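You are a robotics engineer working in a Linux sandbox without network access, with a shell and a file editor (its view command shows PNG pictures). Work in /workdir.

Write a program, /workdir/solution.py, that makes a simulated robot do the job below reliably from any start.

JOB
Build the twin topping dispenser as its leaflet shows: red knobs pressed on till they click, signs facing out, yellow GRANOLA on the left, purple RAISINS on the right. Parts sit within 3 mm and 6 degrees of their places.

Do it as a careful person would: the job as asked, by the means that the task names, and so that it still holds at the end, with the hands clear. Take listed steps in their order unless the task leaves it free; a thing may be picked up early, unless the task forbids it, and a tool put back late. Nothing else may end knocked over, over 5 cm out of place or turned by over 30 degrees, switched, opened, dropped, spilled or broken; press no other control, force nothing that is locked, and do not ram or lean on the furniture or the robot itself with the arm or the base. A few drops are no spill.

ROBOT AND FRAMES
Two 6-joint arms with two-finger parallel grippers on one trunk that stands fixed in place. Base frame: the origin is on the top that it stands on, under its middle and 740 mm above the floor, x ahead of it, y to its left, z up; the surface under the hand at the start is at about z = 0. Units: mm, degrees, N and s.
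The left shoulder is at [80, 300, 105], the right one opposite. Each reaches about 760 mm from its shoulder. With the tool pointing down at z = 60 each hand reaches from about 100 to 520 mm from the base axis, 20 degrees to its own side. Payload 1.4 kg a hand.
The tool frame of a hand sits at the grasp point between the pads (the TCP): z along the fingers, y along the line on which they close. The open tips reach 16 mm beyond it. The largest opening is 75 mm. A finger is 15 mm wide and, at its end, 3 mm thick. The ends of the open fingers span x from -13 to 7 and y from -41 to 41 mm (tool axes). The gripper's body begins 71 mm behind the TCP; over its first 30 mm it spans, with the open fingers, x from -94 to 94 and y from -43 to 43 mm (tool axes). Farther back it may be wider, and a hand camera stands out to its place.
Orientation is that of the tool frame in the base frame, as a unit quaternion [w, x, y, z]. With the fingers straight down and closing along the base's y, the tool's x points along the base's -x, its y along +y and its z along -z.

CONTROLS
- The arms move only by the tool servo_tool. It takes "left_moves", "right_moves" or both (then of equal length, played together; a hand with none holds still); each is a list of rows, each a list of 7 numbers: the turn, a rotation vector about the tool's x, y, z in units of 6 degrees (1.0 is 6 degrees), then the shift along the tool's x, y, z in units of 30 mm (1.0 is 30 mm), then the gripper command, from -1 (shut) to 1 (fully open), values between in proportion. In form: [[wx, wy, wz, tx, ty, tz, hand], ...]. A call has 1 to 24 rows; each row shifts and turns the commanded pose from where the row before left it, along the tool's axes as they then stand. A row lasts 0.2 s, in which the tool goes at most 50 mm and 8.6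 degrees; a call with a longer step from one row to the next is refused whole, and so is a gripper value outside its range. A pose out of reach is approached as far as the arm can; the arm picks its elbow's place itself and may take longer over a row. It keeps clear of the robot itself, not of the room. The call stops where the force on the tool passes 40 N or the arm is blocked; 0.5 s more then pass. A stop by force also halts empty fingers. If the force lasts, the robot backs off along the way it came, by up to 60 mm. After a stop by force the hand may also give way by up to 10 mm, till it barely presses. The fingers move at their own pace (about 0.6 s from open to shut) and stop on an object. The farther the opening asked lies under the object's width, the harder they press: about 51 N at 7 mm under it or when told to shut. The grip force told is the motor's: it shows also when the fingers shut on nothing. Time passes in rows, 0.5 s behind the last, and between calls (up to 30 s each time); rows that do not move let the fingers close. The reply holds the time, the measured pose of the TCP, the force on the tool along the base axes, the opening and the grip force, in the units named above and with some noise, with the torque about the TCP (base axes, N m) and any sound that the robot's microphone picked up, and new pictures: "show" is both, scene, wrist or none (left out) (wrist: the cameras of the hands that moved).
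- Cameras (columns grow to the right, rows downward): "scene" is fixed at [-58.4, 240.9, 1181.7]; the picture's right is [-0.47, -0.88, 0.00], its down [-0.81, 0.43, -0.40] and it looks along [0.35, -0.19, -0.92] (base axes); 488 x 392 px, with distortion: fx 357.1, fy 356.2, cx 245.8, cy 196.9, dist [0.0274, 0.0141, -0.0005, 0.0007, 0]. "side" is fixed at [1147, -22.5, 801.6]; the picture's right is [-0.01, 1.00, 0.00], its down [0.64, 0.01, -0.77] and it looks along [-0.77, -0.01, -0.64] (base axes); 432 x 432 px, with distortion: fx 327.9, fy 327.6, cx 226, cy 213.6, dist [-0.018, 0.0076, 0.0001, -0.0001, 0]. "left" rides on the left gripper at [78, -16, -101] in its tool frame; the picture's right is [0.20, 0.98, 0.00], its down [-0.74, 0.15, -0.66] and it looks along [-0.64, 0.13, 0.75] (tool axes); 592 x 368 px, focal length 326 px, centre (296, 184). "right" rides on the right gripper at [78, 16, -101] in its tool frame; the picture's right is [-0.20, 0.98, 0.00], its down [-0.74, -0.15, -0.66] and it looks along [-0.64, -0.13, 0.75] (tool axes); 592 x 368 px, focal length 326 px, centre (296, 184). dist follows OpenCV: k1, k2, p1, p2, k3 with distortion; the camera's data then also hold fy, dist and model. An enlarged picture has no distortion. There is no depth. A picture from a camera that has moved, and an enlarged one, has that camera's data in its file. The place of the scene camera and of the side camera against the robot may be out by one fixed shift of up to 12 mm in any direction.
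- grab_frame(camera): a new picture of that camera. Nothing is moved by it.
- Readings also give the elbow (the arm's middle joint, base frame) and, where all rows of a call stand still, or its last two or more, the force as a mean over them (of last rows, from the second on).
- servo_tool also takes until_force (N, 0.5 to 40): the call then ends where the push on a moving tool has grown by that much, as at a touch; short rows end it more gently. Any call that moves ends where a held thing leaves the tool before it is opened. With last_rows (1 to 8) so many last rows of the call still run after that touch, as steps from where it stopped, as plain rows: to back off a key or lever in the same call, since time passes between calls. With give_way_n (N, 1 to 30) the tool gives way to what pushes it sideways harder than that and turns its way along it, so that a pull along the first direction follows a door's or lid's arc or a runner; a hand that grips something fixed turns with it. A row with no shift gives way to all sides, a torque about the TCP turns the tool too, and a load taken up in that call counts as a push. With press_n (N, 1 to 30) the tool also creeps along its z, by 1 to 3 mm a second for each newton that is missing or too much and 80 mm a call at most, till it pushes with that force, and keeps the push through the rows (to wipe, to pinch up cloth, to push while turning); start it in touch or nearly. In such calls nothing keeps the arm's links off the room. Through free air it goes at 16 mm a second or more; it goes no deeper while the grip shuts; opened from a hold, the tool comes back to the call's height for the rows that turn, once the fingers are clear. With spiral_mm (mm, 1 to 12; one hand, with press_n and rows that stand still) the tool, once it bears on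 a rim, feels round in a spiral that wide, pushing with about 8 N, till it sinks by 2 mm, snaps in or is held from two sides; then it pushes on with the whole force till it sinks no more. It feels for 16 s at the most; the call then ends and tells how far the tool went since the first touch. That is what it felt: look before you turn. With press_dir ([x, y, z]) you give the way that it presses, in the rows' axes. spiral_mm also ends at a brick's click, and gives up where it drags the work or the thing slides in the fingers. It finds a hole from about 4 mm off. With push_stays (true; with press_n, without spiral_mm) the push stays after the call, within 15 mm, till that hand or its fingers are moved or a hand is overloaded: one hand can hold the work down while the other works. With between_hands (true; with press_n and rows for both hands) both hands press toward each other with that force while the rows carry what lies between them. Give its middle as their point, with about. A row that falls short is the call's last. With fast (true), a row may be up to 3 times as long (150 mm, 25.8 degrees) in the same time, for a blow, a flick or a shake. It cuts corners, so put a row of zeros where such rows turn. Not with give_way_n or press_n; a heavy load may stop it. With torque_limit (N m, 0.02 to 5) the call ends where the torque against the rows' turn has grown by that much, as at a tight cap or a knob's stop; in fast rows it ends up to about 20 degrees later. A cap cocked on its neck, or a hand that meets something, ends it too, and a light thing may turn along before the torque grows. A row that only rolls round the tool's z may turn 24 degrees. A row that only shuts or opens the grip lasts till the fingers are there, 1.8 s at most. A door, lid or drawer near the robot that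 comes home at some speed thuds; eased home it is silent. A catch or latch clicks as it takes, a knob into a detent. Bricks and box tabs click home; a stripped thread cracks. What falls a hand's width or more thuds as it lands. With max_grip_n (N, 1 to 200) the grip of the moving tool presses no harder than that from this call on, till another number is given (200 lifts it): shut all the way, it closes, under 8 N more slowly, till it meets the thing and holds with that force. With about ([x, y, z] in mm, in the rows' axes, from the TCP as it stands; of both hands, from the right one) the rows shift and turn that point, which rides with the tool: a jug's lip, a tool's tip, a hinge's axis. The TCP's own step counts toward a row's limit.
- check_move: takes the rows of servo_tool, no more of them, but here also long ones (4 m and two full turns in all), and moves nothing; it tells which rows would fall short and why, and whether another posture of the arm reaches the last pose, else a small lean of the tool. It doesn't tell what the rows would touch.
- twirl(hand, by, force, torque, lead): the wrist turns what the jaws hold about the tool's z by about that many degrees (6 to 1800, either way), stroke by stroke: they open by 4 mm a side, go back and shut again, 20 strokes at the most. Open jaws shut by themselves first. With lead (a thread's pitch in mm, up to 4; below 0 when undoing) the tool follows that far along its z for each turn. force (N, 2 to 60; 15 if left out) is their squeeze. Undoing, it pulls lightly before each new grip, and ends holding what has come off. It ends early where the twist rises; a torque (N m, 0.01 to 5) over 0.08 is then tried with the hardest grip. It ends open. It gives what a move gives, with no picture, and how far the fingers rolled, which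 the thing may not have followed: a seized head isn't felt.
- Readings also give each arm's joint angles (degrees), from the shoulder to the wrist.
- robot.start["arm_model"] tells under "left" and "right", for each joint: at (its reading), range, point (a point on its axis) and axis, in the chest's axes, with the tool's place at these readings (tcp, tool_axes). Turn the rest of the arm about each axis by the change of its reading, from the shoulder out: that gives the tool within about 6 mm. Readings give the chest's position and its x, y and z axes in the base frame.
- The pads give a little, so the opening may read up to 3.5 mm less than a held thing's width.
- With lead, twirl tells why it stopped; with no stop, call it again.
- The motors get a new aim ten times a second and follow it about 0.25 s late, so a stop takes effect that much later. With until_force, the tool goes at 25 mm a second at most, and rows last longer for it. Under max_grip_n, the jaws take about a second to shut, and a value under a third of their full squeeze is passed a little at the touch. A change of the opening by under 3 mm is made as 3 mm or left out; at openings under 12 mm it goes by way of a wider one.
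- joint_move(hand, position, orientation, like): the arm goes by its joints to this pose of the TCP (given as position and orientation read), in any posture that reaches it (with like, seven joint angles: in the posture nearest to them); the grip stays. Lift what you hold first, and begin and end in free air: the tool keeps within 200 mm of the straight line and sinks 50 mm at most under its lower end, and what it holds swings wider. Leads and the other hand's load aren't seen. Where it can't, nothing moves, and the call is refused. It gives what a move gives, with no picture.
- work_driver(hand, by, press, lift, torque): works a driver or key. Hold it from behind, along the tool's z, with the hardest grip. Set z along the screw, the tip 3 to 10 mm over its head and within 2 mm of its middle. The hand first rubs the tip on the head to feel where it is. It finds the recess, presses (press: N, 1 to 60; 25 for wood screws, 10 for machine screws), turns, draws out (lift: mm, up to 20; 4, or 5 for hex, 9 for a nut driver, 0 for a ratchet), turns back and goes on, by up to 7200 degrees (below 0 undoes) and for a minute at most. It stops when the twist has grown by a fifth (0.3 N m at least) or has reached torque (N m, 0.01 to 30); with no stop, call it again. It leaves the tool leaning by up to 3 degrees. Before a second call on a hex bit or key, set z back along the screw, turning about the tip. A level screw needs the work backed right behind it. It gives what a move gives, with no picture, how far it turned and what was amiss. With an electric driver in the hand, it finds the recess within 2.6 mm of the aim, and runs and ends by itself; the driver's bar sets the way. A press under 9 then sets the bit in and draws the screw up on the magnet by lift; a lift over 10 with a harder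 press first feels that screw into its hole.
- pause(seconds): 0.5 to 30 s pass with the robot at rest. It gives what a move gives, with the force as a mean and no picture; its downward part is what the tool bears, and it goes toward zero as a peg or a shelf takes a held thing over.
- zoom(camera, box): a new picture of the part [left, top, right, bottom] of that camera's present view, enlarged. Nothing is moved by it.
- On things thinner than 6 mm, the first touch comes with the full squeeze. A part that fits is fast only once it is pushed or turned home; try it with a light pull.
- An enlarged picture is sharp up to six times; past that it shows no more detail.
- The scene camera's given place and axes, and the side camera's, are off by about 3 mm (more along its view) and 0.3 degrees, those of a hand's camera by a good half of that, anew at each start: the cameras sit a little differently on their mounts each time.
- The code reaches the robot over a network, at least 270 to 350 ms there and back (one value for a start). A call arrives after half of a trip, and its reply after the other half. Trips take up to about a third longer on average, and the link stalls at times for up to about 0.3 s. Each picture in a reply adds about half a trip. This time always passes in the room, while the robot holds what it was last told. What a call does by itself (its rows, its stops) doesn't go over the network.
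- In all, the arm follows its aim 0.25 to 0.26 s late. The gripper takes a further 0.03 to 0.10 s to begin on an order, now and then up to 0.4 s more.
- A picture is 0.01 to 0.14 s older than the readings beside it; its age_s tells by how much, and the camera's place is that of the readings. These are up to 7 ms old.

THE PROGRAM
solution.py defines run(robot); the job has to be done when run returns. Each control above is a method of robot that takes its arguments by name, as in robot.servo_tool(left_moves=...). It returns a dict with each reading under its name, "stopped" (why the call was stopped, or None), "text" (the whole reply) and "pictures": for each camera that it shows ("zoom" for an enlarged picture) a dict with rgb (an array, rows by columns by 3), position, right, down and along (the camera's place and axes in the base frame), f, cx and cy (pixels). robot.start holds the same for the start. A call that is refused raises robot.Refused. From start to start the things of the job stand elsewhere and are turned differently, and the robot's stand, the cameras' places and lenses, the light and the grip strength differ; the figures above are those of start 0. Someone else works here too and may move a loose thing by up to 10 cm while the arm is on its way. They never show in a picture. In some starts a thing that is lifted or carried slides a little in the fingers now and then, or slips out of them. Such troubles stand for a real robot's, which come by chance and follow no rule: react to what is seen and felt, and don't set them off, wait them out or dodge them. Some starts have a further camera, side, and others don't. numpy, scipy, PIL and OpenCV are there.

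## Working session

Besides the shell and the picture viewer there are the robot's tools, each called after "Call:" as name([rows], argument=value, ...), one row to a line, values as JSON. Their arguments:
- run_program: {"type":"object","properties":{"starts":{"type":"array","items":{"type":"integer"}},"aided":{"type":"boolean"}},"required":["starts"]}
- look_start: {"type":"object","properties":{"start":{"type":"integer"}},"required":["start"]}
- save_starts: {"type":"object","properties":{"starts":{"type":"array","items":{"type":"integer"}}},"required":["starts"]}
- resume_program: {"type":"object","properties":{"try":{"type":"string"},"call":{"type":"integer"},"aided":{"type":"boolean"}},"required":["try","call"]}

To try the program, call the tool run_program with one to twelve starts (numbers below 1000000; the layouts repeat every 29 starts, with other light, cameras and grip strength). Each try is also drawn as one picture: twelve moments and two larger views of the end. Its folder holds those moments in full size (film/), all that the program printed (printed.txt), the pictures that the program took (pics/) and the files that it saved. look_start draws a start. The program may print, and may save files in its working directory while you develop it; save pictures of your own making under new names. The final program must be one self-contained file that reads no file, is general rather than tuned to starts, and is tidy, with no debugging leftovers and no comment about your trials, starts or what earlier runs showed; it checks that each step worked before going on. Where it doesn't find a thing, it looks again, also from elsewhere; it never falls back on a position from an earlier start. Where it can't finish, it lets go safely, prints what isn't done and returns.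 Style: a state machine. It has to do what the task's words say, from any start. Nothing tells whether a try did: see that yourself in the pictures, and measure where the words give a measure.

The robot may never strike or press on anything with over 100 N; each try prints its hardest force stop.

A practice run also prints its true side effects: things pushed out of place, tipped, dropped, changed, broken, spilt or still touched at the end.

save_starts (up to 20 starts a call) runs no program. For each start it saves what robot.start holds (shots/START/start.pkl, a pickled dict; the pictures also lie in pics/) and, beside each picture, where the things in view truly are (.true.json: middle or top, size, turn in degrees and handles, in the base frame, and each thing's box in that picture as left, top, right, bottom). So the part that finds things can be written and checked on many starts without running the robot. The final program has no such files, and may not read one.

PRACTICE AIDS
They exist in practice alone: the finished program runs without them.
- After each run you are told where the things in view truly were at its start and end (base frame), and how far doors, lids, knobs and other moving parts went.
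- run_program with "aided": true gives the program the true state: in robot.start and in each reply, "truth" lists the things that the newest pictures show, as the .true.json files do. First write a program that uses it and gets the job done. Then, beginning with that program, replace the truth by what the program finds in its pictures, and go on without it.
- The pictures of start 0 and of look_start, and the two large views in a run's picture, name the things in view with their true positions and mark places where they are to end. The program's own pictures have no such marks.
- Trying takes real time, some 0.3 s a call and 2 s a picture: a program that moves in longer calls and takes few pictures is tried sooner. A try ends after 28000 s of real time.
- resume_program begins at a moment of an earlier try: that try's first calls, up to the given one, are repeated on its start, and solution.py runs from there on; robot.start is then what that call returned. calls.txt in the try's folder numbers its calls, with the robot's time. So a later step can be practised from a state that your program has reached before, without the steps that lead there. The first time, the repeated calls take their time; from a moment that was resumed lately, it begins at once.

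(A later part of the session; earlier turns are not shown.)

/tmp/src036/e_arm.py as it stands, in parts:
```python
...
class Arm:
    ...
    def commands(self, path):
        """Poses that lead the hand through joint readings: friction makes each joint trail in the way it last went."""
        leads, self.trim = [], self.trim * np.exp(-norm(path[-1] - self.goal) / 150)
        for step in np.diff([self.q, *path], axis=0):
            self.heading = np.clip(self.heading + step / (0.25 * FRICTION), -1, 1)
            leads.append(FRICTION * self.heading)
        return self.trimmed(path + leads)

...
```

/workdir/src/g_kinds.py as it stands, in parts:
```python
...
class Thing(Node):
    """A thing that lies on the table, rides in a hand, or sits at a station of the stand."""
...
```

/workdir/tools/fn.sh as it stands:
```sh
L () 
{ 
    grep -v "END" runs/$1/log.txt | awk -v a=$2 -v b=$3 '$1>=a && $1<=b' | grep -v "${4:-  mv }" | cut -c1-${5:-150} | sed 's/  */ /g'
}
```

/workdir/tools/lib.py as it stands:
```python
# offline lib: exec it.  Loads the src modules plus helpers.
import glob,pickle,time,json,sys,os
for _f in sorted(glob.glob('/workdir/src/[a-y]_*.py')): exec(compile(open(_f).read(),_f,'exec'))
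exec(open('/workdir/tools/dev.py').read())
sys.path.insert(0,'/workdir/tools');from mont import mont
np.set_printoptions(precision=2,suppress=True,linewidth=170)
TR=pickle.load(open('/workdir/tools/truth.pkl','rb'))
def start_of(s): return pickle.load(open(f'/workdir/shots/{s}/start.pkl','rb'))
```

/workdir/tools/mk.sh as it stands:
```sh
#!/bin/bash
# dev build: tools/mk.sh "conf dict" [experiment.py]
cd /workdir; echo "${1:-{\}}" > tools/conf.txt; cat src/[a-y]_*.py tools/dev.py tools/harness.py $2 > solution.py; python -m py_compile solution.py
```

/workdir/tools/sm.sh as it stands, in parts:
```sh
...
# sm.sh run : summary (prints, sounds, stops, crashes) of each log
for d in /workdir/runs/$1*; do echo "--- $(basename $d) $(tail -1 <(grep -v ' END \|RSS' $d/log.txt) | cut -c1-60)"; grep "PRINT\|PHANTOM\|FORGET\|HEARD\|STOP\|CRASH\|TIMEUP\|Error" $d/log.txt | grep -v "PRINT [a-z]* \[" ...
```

```bash
cd /workdir && cat /tmp/d8.py | head -30; (timeout 500 python /tmp/d8.py 0 > /tmp/f1.txt 2>&1 & timeout 500 python /tmp/d8.py 1 > /tmp/f2.txt 2>&1; wait); cut -c1-150 /tmp/f1.txt /tmp/f2.txt
```

```text
exec(open('/workdir/tools/lib.py').read())
class R:
    Refused=Exception
_K=make_kinds();make_kinds=lambda:_K
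done=set()
for p in sorted(glob.glob('/workdir/runs/*/pano.pkl'))[::-1]:
    s=int(re.findall(r'start(\d+)',p)[0])
    if s in done or s%2!=int(sys.argv[1]): continue
    done.add(s);P=pickle.load(open(p,'rb'));r=R();r.start=dict(P['start']);r.start['pictures']={k:unpng(v) for k,v in r.start['pictures'].items()}
    job=Job(r);S=job.sight
    for h,q in P['q'].items(): job.rig.arms[h].stand_at(job.rig.arms[h].reading_at(q))
    v=View(unpng(P['pic']),job.rig.cameras['scene'],job.rig.blockers('scene'));k=_K['leaflet']
    c=Search(v,6.).candidates(k,[k.delivered]);rated=[(*S.rate(v,k,*x),n) for n,x in enumerate([x for x in c[:80] if S.plausible(v,k,x[1])][:8])];rated.sort(key=lambda x:-x[0])
    print(s,' | '.join('%.2f %s %d #%d t%.2f'%(w,q[:2,3].round(),yaw_of(q),n,v.tint_of(Node(q,shape=k.shape),[])) for w,q,n in rated[:3]),flush=True)
    if s in (36,43,49,20,5,0,29,3): cv2.imwrite('/tmp/leaf%d.png'%s,draw(v,[Node(rated[0][1],shape=k.shape)],scale=480/v.rgb.shape[1],gap=2))
88 1.26 [ 572. -291.] -89 #0 t0.57 | 0.68 [ 567. -184.] -87 #1 t0.50 | 0.51 [692. -81.] -149 #5 t0.52
44 1.28 [562.  64.] -88 #0 t0.68 | 0.74 [564. -48.] -88 #1 t0.45 | 0.49 [ 591. -145.] -96 #2 t0.47
34 1.21 [568. -68.] -87 #0 t0.62 | 0.88 [564.  41.] -87 #1 t0.51 | 0.24 [ 744. -273.] -69 #2 t0.26
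32 1.28 [554. 114.] -87 #0 t0.62 | 0.59 [560.   5.] -87 #1 t0.37 | 0.36 [176. 593.] -89 #2 t0.39
54 1.28 [565. 100.] -89 #0 t0.60 | 0.72 [567.  -8.] -89 #1 t0.46 | 0.45 [666. 323.] -148 #5 t0.49
46 1.09 [577.   3.] -86 #0 t0.80 | 1.00 [577.   3.] -86 #1 t0.80 | 0.46 [157. 312.] -85 #2 t0.46
38 1.22 [ 553. -328.] -91 #0 t0.65 | 0.72 [ 559. -439.] -91 #1 t0.44 | 0.52 [ 690. -532.] -40 #4 t0.58
36 1.09 [511. -20.] -90 #0 t0.62 | 0.94 [511. -20.] -90 #1 t0.64 | 0.34 [ 35. 633.] -85 #7 t0.51
6 1.37 [ 558. -116.] -90 #0 t0.64 | 0.87 [559.  -9.] -89 #1 t0.55 | 0.48 [ 565. -334.] -84 #2 t0.48
20 1.00 [566.  70.] -86 #0 t0.62 | 0.64 [562. 207.] -89 #1 t0.46 | 0.56 [570. -40.] -89 #2 t0.42
12 1.21 [554.  60.] -89 #0 t0.61 | 0.63 [551.   1.] -87 #1 t0.52 | 0.43 [638.   9.] -58 #5 t0.49
0 1.00 [550. -56.] -87 #0 t0.63 | 0.77 [547.  25.] -87 #1 t0.54 | 0.52 [ 747. -293.] -36 #5 t0.76
10 1.27 [567. -90.] -89 #0 t0.59 | 0.87 [567.  18.] -89 #1 t0.55 | 0.50 [ 89. 458.] -86 #2 t0.85
4 1.24 [ 576. -315.] -89 #0 t0.62 | 0.61 [ 577. -426.] -89 #1 t0.34 | 0.53 [ 714. -530.] -26 #4 t0.61
2 0.98 [ 562. -259.] -91 #0 t0.65 | 0.55 [ 657. -470.] -79 #3 t0.46 | 0.44 [571.  -9.] -79 #4 t0.35
51 1.03 [564.  -3.] -87 #0 t0.58 | 0.98 [564.  -3.] -87 #1 t0.58 | 0.46 [697. 233.] -142 #3 t0.61
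43 1.07 [568. 209.] -88 #0 t0.81 | 0.51 [ 77. 569.] -62 #1 t0.84 | 0.48 [564. 418.] -88 #5 t0.36
37 1.03 [543.  31.] -91 #0 t0.62 | 0.80 [541.  -6.] -91 #1 t0.58 | 0.37 [518. 336.] -90 #2 t0.24
35 1.24 [ 556. -104.] -89 #0 t0.58 | 0.88 [556.   3.] -90 #1 t0.53 | 0.50 [642.  15.] -101 #2 t0.46
59 1.34 [ 558. -308.] -89 #0 t0.63 | 0.67 [ 558. -420.] -89 #1 t0.45 | 0.22 [379. 111.] -88 #6 t0.26
41 1.15 [557.  62.] -89 #0 t0.58 | 0.63 [555.   2.] -87 #1 t0.55 | 0.30 [ 57. 698.] -82 #2 t0.36
33 1.09 [ 567. -289.] -89 #0 t0.64 | 0.51 [ 565. -401.] -87 #1 t0.44 | 0.32 [566.  19.] -89 #2 t0.22
29 1.12 [560. -46.] -87 #0 t0.65 | 0.84 [557. -45.] -88 #1 t0.70 | 0.56 [185. 694.] -127 #5 t0.66
49 1.07 [567.  57.] -88 #0 t0.63 | 0.78 [568.  14.] -88 #2 t0.62 | 0.71 [556. 197.] -88 #1 t0.49
9 1.30 [ 555. -327.] -91 #0 t0.62 | 0.66 [ 551. -440.] -91 #2 t0.37 | 0.65 [ 553. -228.] -88 #1 t0.46
7 1.24 [527. -32.] -90 #0 t0.62 | 0.98 [527.   5.] -90 #1 t0.57 | 0.72 [ 527. -145.] -90 #2 t0.44
5 1.16 [550. -55.] -87 #0 t0.61 | 0.91 [549. -16.] -87 #1 t0.60 | 0.55 [ 92. 508.] -28 #2 t0.66
3 0.99 [570. 113.] -85 #0 t0.60 | 0.61 [543.   1.] -88 #1 t0.48 | 0.42 [434. 252.] -88 #2 t0.32
1 1.18 [ 572. -298.] -89 #0 t0.61 | 0.49 [ 570. -416.] -87 #1 t0.43 | 0.40 [ 39. 623.] -32 #6 t0.55
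```

```bash
cd /workdir
cp -r src /tmp/src037; tools/mk.sh "dict(tmax=2600)"
```

```text
(no output)
```

Call:
run_program(starts=[60,39,40,42,45,47,48,50], aided=true)

```text
start 60: the program ran to its end; ended at 1267 s after 812 calls; force stops 0; side effects: td knob1 is still touched; picture: runs/037_start60/film.png
truly, at the start (base frame, mm): dispenser stand middle [328.0, -203.0, 54.0], turned -94.0 degrees; catch pan middle [198.0, 156.0, 11.0], turned 88.0 degrees; black chute middle [193.0, -15.0, 19.0], turned 2.0 degrees; wheel housing middle [325.0, 68.0, 20.0], turned 50.0 degrees; paddle wheel middle [490.0, -141.0, 21.0], turned -92.0 degrees; clear hopper middle [628.0, 91.0, 53.0], turned -20.0 degrees; granola sign middle [447.0, -224.0, 22.0], turned -90.0 degrees; hopper cover middle [464.0, 19.0, 16.0], turned -81.0 degrees; catch pan middle [330.0, -645.0, 11.0], turned 68.0 degrees; black chute middle [166.0, -430.0, 19.0], turned -15.0 degrees; wheel housing middle [156.0, -331.0, 20.0], turned -163.0 degrees; paddle wheel middle [482.0, -308.0, 21.0], turned -88.0 degrees; clear hopper middle [534.0, -555.0, 53.0], turned -18.0 degrees; raisins sign middle [499.0, -225.0, 22.0], turned -90.0 degrees; hopper cover middle [311.0, -469.0, 16.0], turned 104.0 degrees; red knob middle [80.0, -81.0, 15.0], turned -144.0 degrees
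truly, at the end (base frame, mm): dispenser stand middle [328.0, -203.0, 54.0], turned -94.0 degrees; catch pan middle [306.0, -135.0, 21.0], turned -94.0 degrees; black chute middle [323.0, -269.0, 76.0], turned -61.0 degrees; wheel housing middle [333.0, -137.0, 115.0], turned 85.0 degrees; paddle wheel middle [245.0, -672.0, 402.0], turned -158.0 degrees; clear hopper middle [628.0, 91.0, 53.0], turned -20.0 degrees; granola sign middle [447.0, -224.0, 22.0], turned -90.0 degrees; hopper cover middle [464.0, 19.0, 16.0], turned -81.0 degrees; catch pan middle [295.0, -266.0, 21.0], turned -93.0 degrees; black chute middle [333.0, -137.0, 76.0], turned 57.0 degrees; wheel housing middle [322.0, -269.0, 115.0], turned -95.0 degrees; paddle wheel middle [311.0, -269.0, 127.0], turned -94.0 degrees; clear hopper middle [534.0, -555.0, 53.0], turned -18.0 degrees; raisins sign middle [499.0, -225.0, 22.0], turned -90.0 degrees; hopper cover middle [265.0, -422.0, 16.0], turned 104.0 degrees; red knob middle [80.0, -81.0, 15.0], turned -144.0 degrees
placed 8 cpu 111 calls 812

start 39: the program ran to its end; ended at 1709 s after 992 calls; force stops 0; side effects: none; picture: runs/037_start39/film.png
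truly, at the start (base frame, mm): dispenser stand middle [226.0, -101.0, 54.0], turned -104.0 degrees; catch pan middle [310.0, 204.0, 11.0], turned -82.0 degrees; black chute middle [135.0, 141.0, 19.0], turned -38.0 degrees; wheel housing middle [289.0, 313.0, 20.0], turned 173.0 degrees; paddle wheel middle [451.0, -10.0, 21.0], turned -93.0 degrees; clear hopper middle [522.0, 259.0, 53.0], turned 153.0 degrees; granola sign middle [414.0, -119.0, 22.0], turned -72.0 degrees; hopper cover middle [460.0, 92.0, 16.0], turned 107.0 degrees; catch pan middle [467.0, -521.0, 11.0], turned -52.0 degrees; black chute middle [298.0, -331.0, 19.0], turned 95.0 degrees; wheel housing middle [228.0, -498.0, 20.0], turned 140.0 degrees; paddle wheel middle [412.0, -207.0, 21.0], turned -100.0 degrees; clear hopper middle [626.0, -468.0, 53.0], turned -55.0 degrees; raisins sign middle [463.0, -103.0, 22.0], turned -72.0 degrees; hopper cover middle [409.0, -328.0, 16.0], turned -21.0 degrees; red knob middle [241.0, 82.0, 15.0], turned -86.0 degrees
truly, at the end (base frame, mm): dispenser stand middle [226.0, -101.0, 54.0], turned -104.0 degrees; catch pan middle [216.0, -32.0, 21.0], turned -104.0 degrees; black chute middle [241.0, -38.0, 76.0], turned -35.0 degrees; wheel housing middle [210.0, -166.0, 115.0], turned 76.0 degrees; paddle wheel middle [232.0, -34.0, 127.0], turned -104.0 degrees; clear hopper middle [206.0, -165.0, 180.0], turned -104.0 degrees; granola sign middle [193.0, -25.0, 213.0], turned -105.0 degrees; hopper cover middle [460.0, 92.0, 16.0], turned 107.0 degrees; catch pan middle [184.0, -159.0, 21.0], turned -104.0 degrees; black chute middle [209.0, -166.0, 76.0], turned 173.0 degrees; wheel housing middle [242.0, -37.0, 115.0], turned -104.0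 degrees; paddle wheel middle [200.0, -163.0, 127.0], turned -104.0 degrees; clear hopper middle [238.0, -37.0, 180.0], turned -105.0 degrees; raisins sign middle [463.0, -103.0, 22.0], turned -72.0 degrees; hopper cover middle [409.0, -328.0, 16.0], turned -21.0 degrees; red knob middle [191.0, -24.0, 127.0], turned -104.0 degrees
placed 13 cpu 499 calls 992

start 40: the program ran to its end; ended at 1223 s after 852 calls; force stops 0; side effects: none; picture: runs/037_start40/film.png
truly, at the start (base frame, mm): dispenser stand middle [258.0, 0.0, 54.0], turned -93.0 degrees; catch pan middle [239.0, 243.0, 11.0], turned 99.0 degrees; black chute middle [180.0, -204.0, 19.0], turned 27.0 degrees; wheel housing middle [405.0, 302.0, 20.0], turned 135.0 degrees; paddle wheel middle [447.0, 49.0, 21.0], turned -85.0 degrees; clear hopper middle [601.0, 254.0, 53.0], turned -86.0 degrees; granola sign middle [379.0, -37.0, 22.0], turned -88.0 degrees; hopper cover middle [440.0, 143.0, 16.0], turned -94.0 degrees; catch pan middle [133.0, -449.0, 11.0], turned 179.0 degrees; black chute middle [365.0, -399.0, 19.0], turned 46.0 degrees; wheel housing middle [277.0, -267.0, 20.0], turned 106.0 degrees; paddle wheel middle [410.0, -143.0, 21.0], turned -108.0 degrees; clear hopper middle [494.0, -451.0, 53.0], turned 30.0 degrees; raisins sign middle [431.0, -36.0, 22.0], turned -88.0 degrees; hopper cover middle [432.0, -269.0, 16.0], turned -82.0 degrees; red knob middle [121.0, -27.0, 15.0], turned 137.0 degrees
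truly, at the end (base frame, mm): dispenser stand middle [259.0, 0.0, 54.0], turned -93.0 degrees; catch pan middle [229.0, -65.0, 21.0], turned -93.0 degrees; black chute middle [254.0, -65.0, 76.0], turned 9.0 degrees; wheel housing middle [261.0, 66.0, 115.0], turned 87.0 degrees; paddle wheel middle [250.0, 67.0, 127.0], turned -92.0 degrees; clear hopper middle [258.0, 66.0, 180.0], turned -92.0 degrees; granola sign middle [211.0, 69.0, 213.0], turned -92.0 degrees; hopper cover middle [256.0, -67.0, 241.0], turned -92.0 degrees; catch pan middle [235.0, 67.0, 21.0], turned -92.0 degrees; black chute middle [261.0, 65.0, 76.0], turned 147.0 degrees; wheel housing middle [255.0, -66.0, 115.0], turned 88.0 degrees; paddle wheel middle [244.0, -66.0, 127.0], turned -92.0 degrees; clear hopper middle [251.0, -66.0, 180.0], turned -92.0 degrees; raisins sign middle [204.0, -63.0, 213.0], turned -92.0 degrees; hopper cover middle [261.0, 66.0, 241.0], turned -3.0 degrees; red knob middle [201.0, -64.0, 127.0], turned 86.0 degrees
placed 16 cpu 129 calls 852

start 42: the program ran to its end; ended at 1373 s after 908 calls; force stops 0; side effects: none; picture: runs/037_start42/film.png
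truly, at the start (base frame, mm): dispenser stand middle [322.0, 51.0, 54.0], turned -88.0 degrees; catch pan middle [153.0, 439.0, 11.0], turned -88.0 degrees; black chute middle [350.0, 290.0, 19.0], turned 20.0 degrees; wheel housing middle [502.0, 277.0, 20.0], turned -152.0 degrees; paddle wheel middle [485.0, 190.0, 21.0], turned -90.0 degrees; clear hopper middle [568.0, 402.0, 53.0], turned -54.0 degrees; granola sign middle [471.0, 111.0, 22.0], turned -87.0 degrees; hopper cover middle [349.0, 416.0, 16.0], turned -98.0 degrees; catch pan middle [128.0, -138.0, 11.0], turned 47.0 degrees; black chute middle [149.0, 189.0, 19.0], turned 165.0 degrees; wheel housing middle [324.0, -169.0, 20.0], turned 52.0 degrees; paddle wheel middle [497.0, 1.0, 21.0], turned -99.0 degrees; clear hopper middle [492.0, -285.0, 53.0], turned 1.0 degrees; raisins sign middle [523.0, 114.0, 22.0], turned -87.0 degrees; hopper cover middle [494.0, -132.0, 16.0], turned -94.0 degrees; red knob middle [248.0, 317.0, 15.0], turned 56.0 degrees
truly, at the end (base frame, mm): dispenser stand middle [322.0, 51.0, 54.0], turned -88.0 degrees; catch pan middle [293.0, 115.0, 21.0], turned -88.0 degrees; black chute middle [323.0, -15.0, 76.0], turned -69.0 degrees; wheel housing middle [320.0, 117.0, 115.0], turned -88.0 degrees; paddle wheel middle [310.0, 116.0, 127.0], turned -88.0 degrees; clear hopper middle [316.0, 117.0, 180.0], turned -88.0 degrees; granola sign middle [270.0, 114.0, 213.0], turned -88.0 degrees; hopper cover middle [321.0, 117.0, 241.0], turned -178.0 degrees; catch pan middle [297.0, -16.0, 21.0], turned -89.0 degrees; black chute middle [320.0, 117.0, 76.0], turned 153.0 degrees; wheel housing middle [324.0, -15.0, 115.0], turned 92.0 degrees; paddle wheel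 middle [313.0, -15.0, 127.0], turned -88.0 degrees; clear hopper middle [320.0, -15.0, 180.0], turned -88.0 degrees; raisins sign middle [274.0, -15.0, 213.0], turned -88.0 degrees; hopper cover middle [325.0, -15.0, 241.0], turned -88.0 degrees; red knob middle [267.0, 115.0, 127.0], turned 92.0 degrees
placed 16 cpu 133 calls 908

start 45: the program ran to its end; ended at 1640 s after 1036 calls; force stops 0; side effects: none; picture: runs/037_start45/film.png
truly, at the start (base frame, mm): dispenser stand middle [209.0, 49.0, 54.0], turned 4.0 degrees; catch pan middle [389.0, 369.0, 11.0], turned -143.0 degrees; black chute middle [153.0, 296.0, 19.0], turned -178.0 degrees; wheel housing middle [445.0, 119.0, 20.0], turned -83.0 degrees; paddle wheel middle [490.0, -16.0, 21.0], turned -95.0 degrees; clear hopper middle [630.0, 354.0, 53.0], turned -51.0 degrees; granola sign middle [329.0, -102.0, 22.0], turned -110.0 degrees; hopper cover middle [459.0, 216.0, 16.0], turned -91.0 degrees; catch pan middle [306.0, -481.0, 11.0], turned -5.0 degrees; black chute middle [146.0, -146.0, 19.0], turned 166.0 degrees; wheel housing middle [207.0, -353.0, 20.0], turned 139.0 degrees; paddle wheel middle [482.0, -107.0, 21.0], turned -101.0 degrees; clear hopper middle [505.0, -491.0, 53.0], turned 28.0 degrees; raisins sign middle [378.0, -120.0, 22.0], turned -110.0 degrees; hopper cover middle [423.0, -271.0, 16.0], turned -99.0 degrees; red knob middle [209.0, 212.0, 15.0], turned 104.0 degrees
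truly, at the end (base frame, mm): dispenser stand middle [209.0, 49.0, 54.0], turned 4.0 degrees; catch pan middle [278.0, 27.0, 21.0], turned 4.0 degrees; black chute middle [276.0, 56.0, 76.0], turned 141.0 degrees; wheel housing middle [144.0, 45.0, 115.0], turned -177.0 degrees; paddle wheel middle [277.0, 44.0, 127.0], turned 5.0 degrees; clear hopper middle [144.0, 41.0, 180.0], turned 3.0 degrees; granola sign middle [147.0, -6.0, 213.0], turned 2.0 degrees; hopper cover middle [143.0, 44.0, 241.0], turned -177.0 degrees; catch pan middle [147.0, 18.0, 21.0], turned 4.0 degrees; black chute middle [142.0, 46.0, 76.0], turned 141.0 degrees; wheel housing middle [275.0, 54.0, 115.0], turned -175.0 degrees; paddle wheel middle [145.0, 34.0, 127.0], turned 3.0 degrees; clear hopper middle [276.0, 51.0, 180.0], turned 5.0 degrees; raisins sign middle [278.0, 3.0, 213.0], turned 5.0 degrees; hopper cover middle [275.0, 54.0, 241.0], turned -85.0 degrees; red knob middle [280.0, 1.0, 127.0], turned 5.0 degrees
placed 16 cpu 175 calls 1036

start 47: the program ran to its end; ended at 1501 s after 1048 calls; force stops 0; side effects: none; picture: runs/037_start47/film.png
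truly, at the start (base frame, mm): dispenser stand middle [295.0, -110.0, 54.0], turned -88.0 degrees; catch pan middle [367.0, 220.0, 11.0], turned -89.0 degrees; black chute middle [309.0, 92.0, 19.0], turned -173.0 degrees; wheel housing middle [350.0, 308.0, 20.0], turned -87.0 degrees; paddle wheel middle [456.0, -12.0, 21.0], turned -82.0 degrees; clear hopper middle [525.0, 237.0, 53.0], turned -75.0 degrees; granola sign middle [467.0, -108.0, 22.0], turned -98.0 degrees; hopper cover middle [442.0, 99.0, 16.0], turned -96.0 degrees; catch pan middle [377.0, -483.0, 11.0], turned -5.0 degrees; black chute middle [246.0, -433.0, 19.0], turned 118.0 degrees; wheel housing middle [153.0, -357.0, 20.0], turned 173.0 degrees; paddle wheel middle [469.0, -225.0, 21.0], turned -94.0 degrees; clear hopper middle [560.0, -464.0, 53.0], turned -3.0 degrees; raisins sign middle [518.0, -115.0, 22.0], turned -98.0 degrees; hopper cover middle [453.0, -316.0, 16.0], turned -88.0 degrees; red knob middle [196.0, 135.0, 15.0], turned 15.0 degrees
truly, at the end (base frame, mm): dispenser stand middle [296.0, -110.0, 54.0], turned -88.0 degrees; catch pan middle [267.0, -46.0, 21.0], turned -88.0 degrees; black chute middle [293.0, -43.0, 76.0], turned 143.0 degrees; wheel housing middle [299.0, -175.0, 115.0], turned -88.0 degrees; paddle wheel middle [283.0, -44.0, 127.0], turned -88.0 degrees; clear hopper middle [289.0, -44.0, 180.0], turned -89.0 degrees; granola sign middle [243.0, -44.0, 213.0], turned -90.0 degrees; hopper cover middle [292.0, -44.0, 241.0], turned -179.0 degrees; catch pan middle [271.0, -177.0, 21.0], turned -87.0 degrees; black chute middle [298.0, -177.0, 76.0], turned 166.0 degrees; wheel housing middle [293.0, -44.0, 115.0], turned -89.0 degrees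; paddle wheel middle [288.0, -176.0, 127.0], turned -88.0 degrees; clear hopper middle [295.0, -175.0, 180.0], turned -88.0 degrees; raisins sign middle [248.0, -178.0, 213.0], turned -88.0 degrees; hopper cover middle [299.0, -175.0, 241.0], turned -88.0 degrees; red knob middle [240.0, -45.0, 127.0], turned 92.0 degrees
placed 16 cpu 154 calls 1048

start 48: the program ran to its end; ended at 1775 s after 1141 calls; force stops 0; side effects: none; picture: runs/037_start48/film.png
truly, at the start (base frame, mm): dispenser stand middle [325.0, -310.0, 54.0], turned -90.0 degrees; catch pan middle [328.0, -84.0, 11.0], turned 167.0 degrees; black chute middle [302.0, 85.0, 19.0], turned -20.0 degrees; wheel housing middle [53.0, -107.0, 20.0], turned -168.0 degrees; paddle wheel middle [492.0, -203.0, 21.0], turned -101.0 degrees; clear hopper middle [522.0, 61.0, 53.0], turned -48.0 degrees; granola sign middle [448.0, -327.0, 22.0], turned -86.0 degrees; hopper cover middle [485.0, -105.0, 16.0], turned -90.0 degrees; catch pan middle [135.0, -474.0, 11.0], turned 74.0 degrees; black chute middle [117.0, -592.0, 19.0], turned 78.0 degrees; wheel housing middle [153.0, -269.0, 20.0], turned 97.0 degrees; paddle wheel middle [472.0, -457.0, 21.0], turned -77.0 degrees; clear hopper middle [563.0, -631.0, 53.0], turned 168.0 degrees; raisins sign middle [500.0, -324.0, 22.0], turned -86.0 degrees; hopper cover middle [350.0, -600.0, 16.0], turned 74.0 degrees; red knob middle [130.0, -23.0, 15.0], turned -156.0 degrees
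truly, at the end (base frame, mm): dispenser stand middle [325.0, -310.0, 54.0], turned -90.0 degrees; catch pan middle [298.0, -244.0, 21.0], turned -89.0 degrees; black chute middle [325.0, -376.0, 76.0], turned -101.0 degrees; wheel housing middle [326.0, -245.0, 115.0], turned 90.0 degrees; paddle wheel middle [317.0, -245.0, 127.0], turned -90.0 degrees; clear hopper middle [322.0, -245.0, 180.0], turned -90.0 degrees; granola sign middle [275.0, -244.0, 213.0], turned -90.0 degrees; hopper cover middle [326.0, -244.0, 241.0], turned -90.0 degrees; catch pan middle [298.0, -376.0, 21.0], turned -91.0 degrees; black chute middle [325.0, -245.0, 76.0], turned 153.0 degrees; wheel housing middle [325.0, -376.0, 115.0], turned 89.0 degrees; paddle wheel middle [315.0, -376.0, 127.0], turned -91.0 degrees; clear hopper middle [322.0, -376.0, 180.0], turned -91.0 degrees; raisins sign middle [275.0, -375.0, 213.0], turned -91.0 degrees; hopper cover middle [326.0, -376.0, 241.0], turned 89.0 degrees; red knob middle [275.0, -245.0, 127.0], turned 90.0 degrees
placed 16 cpu 203 calls 1141

start 50: the program ran to its end; ended at 1654 s after 1159 calls; force stops 0; side effects: none; picture: runs/037_start50/film.png
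truly, at the start (base frame, mm): dispenser stand middle [325.0, 90.0, 54.0], turned -90.0 degrees; catch pan middle [289.0, 440.0, 11.0], turned -88.0 degrees; black chute middle [168.0, 241.0, 19.0], turned 101.0 degrees; wheel housing middle [297.0, 299.0, 20.0], turned 53.0 degrees; paddle wheel middle [468.0, 196.0, 21.0], turned -87.0 degrees; clear hopper middle [537.0, 463.0, 53.0], turned 95.0 degrees; granola sign middle [457.0, 112.0, 22.0], turned -101.0 degrees; hopper cover middle [490.0, 302.0, 16.0], turned -89.0 degrees; catch pan middle [279.0, -247.0, 11.0], turned 39.0 degrees; black chute middle [184.0, -96.0, 19.0], turned 109.0 degrees; wheel housing middle [178.0, 59.0, 20.0], turned 132.0 degrees; paddle wheel middle [469.0, -29.0, 21.0], turned -94.0 degrees; clear hopper middle [658.0, -296.0, 53.0], turned 159.0 degrees; raisins sign middle [508.0, 102.0, 22.0], turned -101.0 degrees; hopper cover middle [488.0, -143.0, 16.0], turned -176.0 degrees; red knob middle [151.0, 154.0, 15.0], turned 25.0 degrees
truly, at the end (base frame, mm): dispenser stand middle [325.0, 90.0, 54.0], turned -90.0 degrees; catch pan middle [298.0, 156.0, 21.0], turned -90.0 degrees; black chute middle [324.0, 23.0, 76.0], turned 69.0 degrees; wheel housing middle [324.0, 156.0, 115.0], turned 90.0 degrees; paddle wheel middle [313.0, 155.0, 127.0], turned -90.0 degrees; clear hopper middle [322.0, 24.0, 180.0], turned -88.0 degrees; granola sign middle [274.0, 156.0, 213.0], turned -91.0 degrees; hopper cover middle [324.0, 156.0, 241.0], turned -91.0 degrees; catch pan middle [297.0, 23.0, 21.0], turned -88.0 degrees; black chute middle [325.0, 156.0, 76.0], turned -178.0 degrees; wheel housing middle [326.0, 24.0, 115.0], turned 91.0 degrees; paddle wheel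 middle [315.0, 25.0, 127.0], turned -89.0 degrees; clear hopper middle [321.0, 156.0, 180.0], turned -91.0 degrees; raisins sign middle [275.0, 24.0, 213.0], turned -89.0 degrees; hopper cover middle [325.0, 25.0, 241.0], turned -178.0 degrees; red knob middle [270.0, 155.0, 126.0], turned 90.0 degrees
placed 16 cpu 185 calls 1159
```

```bash
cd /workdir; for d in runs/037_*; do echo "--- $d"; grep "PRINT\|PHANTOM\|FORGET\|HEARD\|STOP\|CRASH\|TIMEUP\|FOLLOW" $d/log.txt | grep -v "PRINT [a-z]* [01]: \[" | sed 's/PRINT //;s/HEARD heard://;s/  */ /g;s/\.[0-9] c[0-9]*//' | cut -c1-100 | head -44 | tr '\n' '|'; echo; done
```

```text
--- runs/037_start39
 868 snap|1019 snap|1333 not done: raisins and the steps that follow|
--- runs/037_start40
 195 TURNED pan [ 123.5 -438.5 10.6] [ 0.0 -12.8]| 683 snap| 793 snap| 990 the granola sign can't be read; its face toward the robot is taken for the front|
--- runs/037_start42
 460 approach: the housing isn't where it was| 460 FORGET housing [ 318.9 -171.6 20.2]| 786 snap| 873 snap|
--- runs/037_start45
 404 FOLLOW 0.26>0.30 [1.8 0.6]| 455 choose: no hand can bring the chute to its place| 499 choose: no hand can bring the chute to its place| 538 choose: no hand can bring the chute to its place|1026 snap|1124 snap|1590 FOLLOW 0.31>0.31 [0.0 0.0]|
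--- runs/037_start47
 820 snap|1005 snap|1406 FOLLOW 0.21>0.21 [0.1 0.0]|1410 FOLLOW 0.21>0.20 [0.1 0.0]|1418 FOLLOW 0.30>0.30 [0.0 0.0]|
--- runs/037_start48
 48 TURNED pan [337.7 -84.8 10.7] [ 0.0 -8.4]| 126 confirm: the raisins isn't where it was| 126 FORGET raisins [ 511.9 -322.5 22.0]| 481 approach: the chute isn't where it was| 481 FORGET chute [301.8 98.4 19.0]| 962 brace: the right arm is held back| 965 back_off: the move stopped: out of reach| 968 back_off: the move stopped: out of reach|1084 snap|1232 snap|1274 grasp: the fingers met something|1431 the granola sign can't be read; its face toward the robot is taken for the front|
--- runs/037_start50
 48 TURNED hopper [ 666.4 -292.3 52.9] [ 0.0 -6.1 -9.1 -2.5]| 95 TURNED hopper [ 664.8 -287.9 52.8] [ 0.0 -21.3 -7.2 -11.5]| 118 confirm: the raisins isn't where it was| 118 FORGET raisins [512.6 108.9 22.0]| 794 snap| 900 snap|1430 grasp: the left arm is held back|
--- runs/037_start60
 333 confirm: the cover isn't where it was| 333 FORGET cover [ 316.6 -460.4 15.5]| 544 grasp: the move stopped: out of reach| 848 withdraw: the knob doesn't go in| 899 carry: the right arm is held back| 946 carry: the right arm is held back| 976 lay_aside: the right arm is held back|1001 lay_aside: the right arm is held back|1025 lay_aside: the right arm is held back|1051 lay_aside: the right arm is held back|1078 lay_aside: the right arm is held back|1099 lay_aside: the right arm is held back|1120 lay_aside: the right arm is held back|1138 lay_aside: the right arm is held back|1157 lay_aside: the right arm is held back|1176 lay_aside: the right arm is held back|1196 lay_aside: the right arm is held back|1215 lay_aside: the right arm is held back|1234 lay_aside: the right arm is held back|1253 lay_aside: the right arm is held back|1253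 not done: knob, knob and the steps that follow|1256 give_up: the right arm is held back|1266 give_up: the right arm is held back|
```

```bash
cd /workdir && . tools/fn.sh; L 037_start39 1290 1400 "  mv " 170 | head -30; echo ...; L 037_start39 1300 1800 "  mv " 170 | tail -12; echo; L 037_start60 735 905 "  mv " 170 | head -90
```

```text
1296.5 c790 == carry granola right st 0 cost 3.2 w 5 [ 0.0 -11.0 42.0] [ 0.0 0.6 20.0] cpu 182
1296.5 c791 look160 ri 0.2s d [ 0.5 1.0 -0.5 -1.3 0.7 0.6] *36/0.67 sta 165/0.56
1301.7 c795 look161 ri 0.1s d [-0.1 0.3 0.5 -0.2 -0.0 0.0] *36/0.70 hop 72/0.25
1306.1 c796 == line_up granola right st 0 cost 2.3 w 5 [ 0.0 -11.0 42.0] [ 0.0 0.6 20.0] cpu 183
1307.3 c800 look162 ri+le+si 0.4s d [ 0.1 -0.6 0.4 1.2 -0.2 0.4] *160/0.61 sta 283/0.50 whe 123/0.32 cov 46/0.28
1307.3 c800 miss [ 0.0 -11.0 42.0] 2.85 [ 0.5 -1.1 0.1 3.7 -1.8 -0.6] Terr [-0.4 0.7 -0.7] tilt 4/0 yaw 0/0
1307.3 c800 == line_up granola right st 0 cost 2.3 w 5 [ 0.0 -11.0 42.0] [ 0.0 0.6 20.0] cpu 183
1312.8 c806 look163 ri+le+si 0.4s d [-0.2 -0.1 0.1 -0.1 -0.3 0.1] *161/0.59 sta 308/0.52 cov 51/0.29
1312.8 c806 miss [ 0.0 -0.2 29.0] 0.96 [-0.5 -0.4 0.4 1.2 -1.4 -1.5] Terr [-0.2 1.1 -0.7] tilt 3/0 yaw -0/0
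1315.7 c810 look164 ri+le+si 0.4s d [ 0.1 0.0 0.2 0.0 -0.0 0.1] *161/0.63 sta 312/0.51 cov 48/0.28
1315.7 c810 miss [ 0.0 -0.2 29.0] 0.73 [ 0.0 -0.1 0.3 0.3 -1.3 0.5] Terr [-0.3 0.9 -0.7] tilt 4/0 yaw -1/0
1318.6 c814 look165 ri+le+si 0.4s d [-0.2 -0.0 0.1 -0.1 -0.2 0.1] *161/0.63 sta 308/0.52 cov 49/0.26
1318.6 c814 miss [ 0.0 -0.2 29.0] 0.80 [-0.2 -0.2 0.3 0.8 -1.5 -1.0] Terr [-0.5 0. -0.2] tilt 4/0 yaw -1/0
1321.5 c818 look166 ri+le+si 0.4s d [ 0.1 0.0 0.0 0.0 0.0 -0.0] *161/0.65 sta 305/0.52 cov 47/0.28
1321.5 c818 miss [ 0.0 -0.2 29.0] 0.53 [-0.1 -0.0 0.2 0.4 -1.0 -0.1] Terr [-0.3 0.5 -0.1] tilt 3/0 yaw -1/0
1321.5 c818 == insert granola right st 0 cost 2.3 w 5 [ 0.0 -11.0 42.0] [ 0.0 0.6 20.0] cpu 185
1327.2 c824 look167 ri+si+le 0.8s d [ 0.2 0.1 -0.9 0.3 -0.1 0.4] *2430/0.40 sta 331/0.59 cov 28/0.28 cov 53/0.29
1330.6 c825 == release granola right st 0 cost 2.3 w 5 [ 0.0 -11.0 42.0] [ 0.0 0.6 20.0] cpu 186
1333.6 c827 == inspect granola right st 0 cost 2.3 w 5 [ 0.0 -11.0 42.0] [ 0.0 0.6 20.0] cpu 186
1333.6 c830 look168 ri+le+si 0.5s d [0.5 0.3 0.5 0.7 0.5 0.4] *173/0.69 sta 402/0.50 cov 40/0.26 cov 41/0.33
1333.6 c830 proof gra 173/0.69
1333.6 c830 PRINT granola 0: [0.5 0.3 0.5 0.7 0.5 0.4] TRUE [0.2 0.3 0. ] yaw -1 tilt 0
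1333.6 c830 == choose cpu 187
1333.6 c831 TEXT left hand would fall short: row 5, 12, 13, 14, 15, 16, 17, 18, 19, 20, 21, 22, 23, 24 (row 5: the arm would meet the robot's body; short by 12.0 mm and 2
1333.6 c831 == choose cpu 187
1333.6 c832 TEXT left hand would fall short: row 5, 12, 13, 14, 15, 16, 17, 18, 19, 20, 21, 22, 23, 24 (row 5: the arm would meet the robot's body; short by 12.0 mm and 2
1333.6 c832 == choose cpu 187
1333.6 c833 TEXT left hand would fall short: row 5, 12, 13, 14, 15, 16, 17, 18, 19, 20, 21, 22, 23, 24 (row 5: the arm would meet the robot's body; short by 12.0 mm and 2
1333.6 c833 == choose cpu 189
1333.6 c834 TEXT left hand would fall short: row 5, 12, 13, 14, 15, 16, 17, 18, 19, 20, 21, 22, 23, 24 (row 5: the arm would meet the robot's body; short by 12.0 mm and 2
...
1333.6 c986 TEXT left hand would fall short: row 5, 12, 13, 14, 15, 16, 17, 18, 19, 20, 21, 22, 23, 24 (row 5: the arm would meet the robot's body; short by 12.0 mm and 2
1333.6 c986 == choose cpu 491
1333.6 c987 TEXT left hand would fall short: row 5, 12, 13, 14, 15, 16, 17, 18, 19, 20, 21, 22, 23, 24 (row 5: the arm would meet the robot's body; short by 12.0 mm and 2
1333.6 c987 == choose cpu 493
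1333.6 c988 TEXT left hand would fall short: row 5, 12, 13, 14, 15, 16, 17, 18, 19, 20, 21, 22, 23, 24 (row 5: the arm would meet the robot's body; short by 12.0 mm and 2
1333.6 c988 == choose cpu 495
1333.6 c989 TEXT left hand would fall short: row 5, 12, 13, 14, 15, 16, 17, 18, 19, 20, 21, 22, 23, 24 (row 5: the arm would meet the robot's body; short by 12.0 mm and 2
1333.6 c989 == choose cpu 497
1333.6 c990 TEXT left hand would fall short: row 5, 12, 13, 14, 15, 16, 17, 18, 19, 20, 21, 22, 23, 24 (row 5: the arm would meet the robot's body; short by 12.0 mm and 2
1333.6 c990 == choose cpu 499
1333.6 c990 PRINT not done: raisins and the steps that follow
1708.6 c992 RSS 276 MB

 735.9 c480 == carry knob right st 0 cost 0.9 w 42 [ 0.0 -32.0 0.0] [ 0.0 -4.0 0.0] cpu 85
 735.9 c481 look92 ri 0.1s d [ 0.4 0.5 -0.2 0.5 -0.7 0.8] *58/0.49 
 753.6 c488 CHANGE [ 0.0 -1.0 0.3 0.6 -0.0 1.7]
 753.6 c488 look93 ri 0.2s d [-0.0 -0.2 -0.1 0.1 -0.0 0.2] *57/0.41 sta 73/0.64 whe 73/0.32
 753.6 c490 look94 ri+sc+le 0.3s d [-0.3 -0.5 0.0 0.3 -0.1 0.6] *103/0.53 sta 110/0.66
 757.8 c491 == line_up knob right st 0 cost 0.3 w 42 [ 0.0 -32.0 0.0] [ 0.0 -4.0 0.0] cpu 86
 759.1 c495 look95 ri+sc+le 0.4s d [ 0.3 0.3 -0.1 -0.2 0.2 0.3] *151/0.53 lea 31/0.35 sta 448/0.59
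 759.1 c495 miss [ 0.0 -32.0 0.0] 1.30 [-0.2 -0.0 0.2 1.6 0.7 -1.6] T?
 759.1 c495 == line_up knob right st 0 cost 0.3 w 42 [ 0.0 -32.0 0.0] [ 0.0 -4.0 0.0] cpu 86
 763.5 c500 look96 ri+sc+le 0.5s d [-0.0 0.0 -0.1 -0.0 0.0 0.0] *151/0.54 sta 497/0.57
 763.5 c500 miss [ 0.0 -18.0 0.0] 0.81 [-0.1 -0.0 -0.2 1.0 0.7 0.0] T?
 766.3 c504 look97 ri+sc+le 0.4s d [-0.0 0.0 -0.0 -0.0 0.0 0.2] *151/0.53 sta 497/0.58
 766.3 c504 miss [ 0.0 -18.0 0.0] 0.52 [-0.0 0.0 -0.1 -0.1 0.1 0.7] T?
 766.3 c504 == insert knob right st 0 cost 0.3 w 42 [ 0.0 -32.0 0.0] [ 0.0 -4.0 0.0] cpu 88
 772.2 c507 == brace knob right st 0 cost 0.3 w 42 [ 0.0 -32.0 0.0] [ 0.0 -4.0 0.0] cpu 88
 776.2 c510 look98 le 0.2s d [ 0.0 0.0 -0.0 -0.0 0.0 0.0] *251/0.47 
 786.7 c517 == press knob right st 0 cost 0.3 w 42 [ 0.0 -32.0 0.0] [ 0.0 -4.0 0.0] cpu 88
 819.2 c543 look99 ri+sc+le 0.5s d [-0.3 -0.1 0.2 -0.1 -0.2 0.2] *154/0.53 sta 667/0.55 hop 40/0.36
 822.7 c544 == carry knob right st 0 cost 0.3 w 42 [ 0.0 -32.0 0.0] [ 0.0 -4.0 0.0] cpu 89
 822.7 c545 look100 ri 0.2s d [ 0.0 0.0 0.1 0.1 -0.0 0.0] *56/0.38 sta 309/0.54 hop 52/0.35
 828.3 c547 == line_up knob right st 0 cost 0.3 w 42 [ 0.0 -32.0 0.0] [ 0.0 -4.0 0.0] cpu 89
 829.3 c548 == withdraw knob right st 0 cost 0.3 w 42 [ 0.0 -32.0 0.0] [ 0.0 -4.0 0.0] cpu 89
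 830.3 c549 == line_up knob right st 0 cost 0.3 w 42 [ 0.0 -32.0 0.0] [ 0.0 -4.0 0.0] cpu 89
 831.3 c550 == withdraw knob right st 0 cost 0.3 w 42 [ 0.0 -32.0 0.0] [ 0.0 -4.0 0.0] cpu 89
 832.3 c551 == line_up knob right st 0 cost 0.3 w 42 [ 0.0 -32.0 0.0] [ 0.0 -4.0 0.0] cpu 89
 833.4 c552 == withdraw knob right st 0 cost 0.3 w 42 [ 0.0 -32.0 0.0] [ 0.0 -4.0 0.0] cpu 89
 834.4 c553 == line_up knob right st 0 cost 0.3 w 42 [ 0.0 -32.0 0.0] [ 0.0 -4.0 0.0] cpu 89
 835.4 c554 == withdraw knob right st 0 cost 0.3 w 42 [ 0.0 -32.0 0.0] [ 0.0 -4.0 0.0] cpu 89
 836.4 c555 == line_up knob right st 0 cost 0.3 w 42 [ 0.0 -32.0 0.0] [ 0.0 -4.0 0.0] cpu 89
 837.4 c556 == withdraw knob right st 0 cost 0.3 w 42 [ 0.0 -32.0 0.0] [ 0.0 -4.0 0.0] cpu 89
 838.5 c557 == line_up knob right st 0 cost 0.3 w 42 [ 0.0 -32.0 0.0] [ 0.0 -4.0 0.0] cpu 89
 839.5 c558 == withdraw knob right st 0 cost 0.3 w 42 [ 0.0 -32.0 0.0] [ 0.0 -4.0 0.0] cpu 89
 840.6 c559 == line_up knob right st 0 cost 0.3 w 42 [ 0.0 -32.0 0.0] [ 0.0 -4.0 0.0] cpu 89
 841.6 c560 == withdraw knob right st 0 cost 0.3 w 42 [ 0.0 -32.0 0.0] [ 0.0 -4.0 0.0] cpu 89
 842.6 c561 == line_up knob right st 0 cost 0.3 w 42 [ 0.0 -32.0 0.0] [ 0.0 -4.0 0.0] cpu 89
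 843.6 c562 == withdraw knob right st 0 cost 0.3 w 42 [ 0.0 -32.0 0.0] [ 0.0 -4.0 0.0] cpu 89
 844.6 c563 == line_up knob right st 0 cost 0.3 w 42 [ 0.0 -32.0 0.0] [ 0.0 -4.0 0.0] cpu 89
 845.7 c564 == withdraw knob right st 0 cost 0.3 w 42 [ 0.0 -32.0 0.0] [ 0.0 -4.0 0.0] cpu 89
 846.7 c565 == line_up knob right st 0 cost 0.3 w 42 [ 0.0 -32.0 0.0] [ 0.0 -4.0 0.0] cpu 89
 847.7 c566 == withdraw knob right st 0 cost 0.3 w 42 [ 0.0 -32.0 0.0] [ 0.0 -4.0 0.0] cpu 89
 848.8 c567 PRINT withdraw: the knob doesn't go in
 848.8 c567 == recover knob right st 0 cost 0.3 w 42 [ 0.0 -32.0 0.0] [ 0.0 -4.0 0.0] cpu 89
 851.8 c569 == survey cpu 89
 870.8 c582 == carry knob right st 0 cost 0.3 w 42 [ 0.0 -32.0 0.0] [ 0.0 -4.0 0.0] cpu 91
 870.8 c583 CHANGE [-3.4 -5.3 0.0 2.3 -1.2 0.3]
 870.8 c583 look101 ri 0.1s d [ 0.0 -0.0 0.1 0.0 0.0 0.0] *57/0.39 
 870.8 c584 look102 ri+sc 0.1s d [-0.2 -0.3 0.1 0.2 -0.1 0.1] *107/0.49 
 895.8 c590 look103 ri 0.1s d [ 0.0 -0.0 0.1 -0.0 0.1 0.1] *57/0.40 whe 53/0.18
 899.0 c591 PRINT carry: the right arm is held back
 899.0 c591 == recover knob right st 0 cost 0.4 w 42 [ 0.0 -32.0 0.0] [ 0.0 -4.0 0.0] cpu 92
 902.3 c593 == survey cpu 92
```

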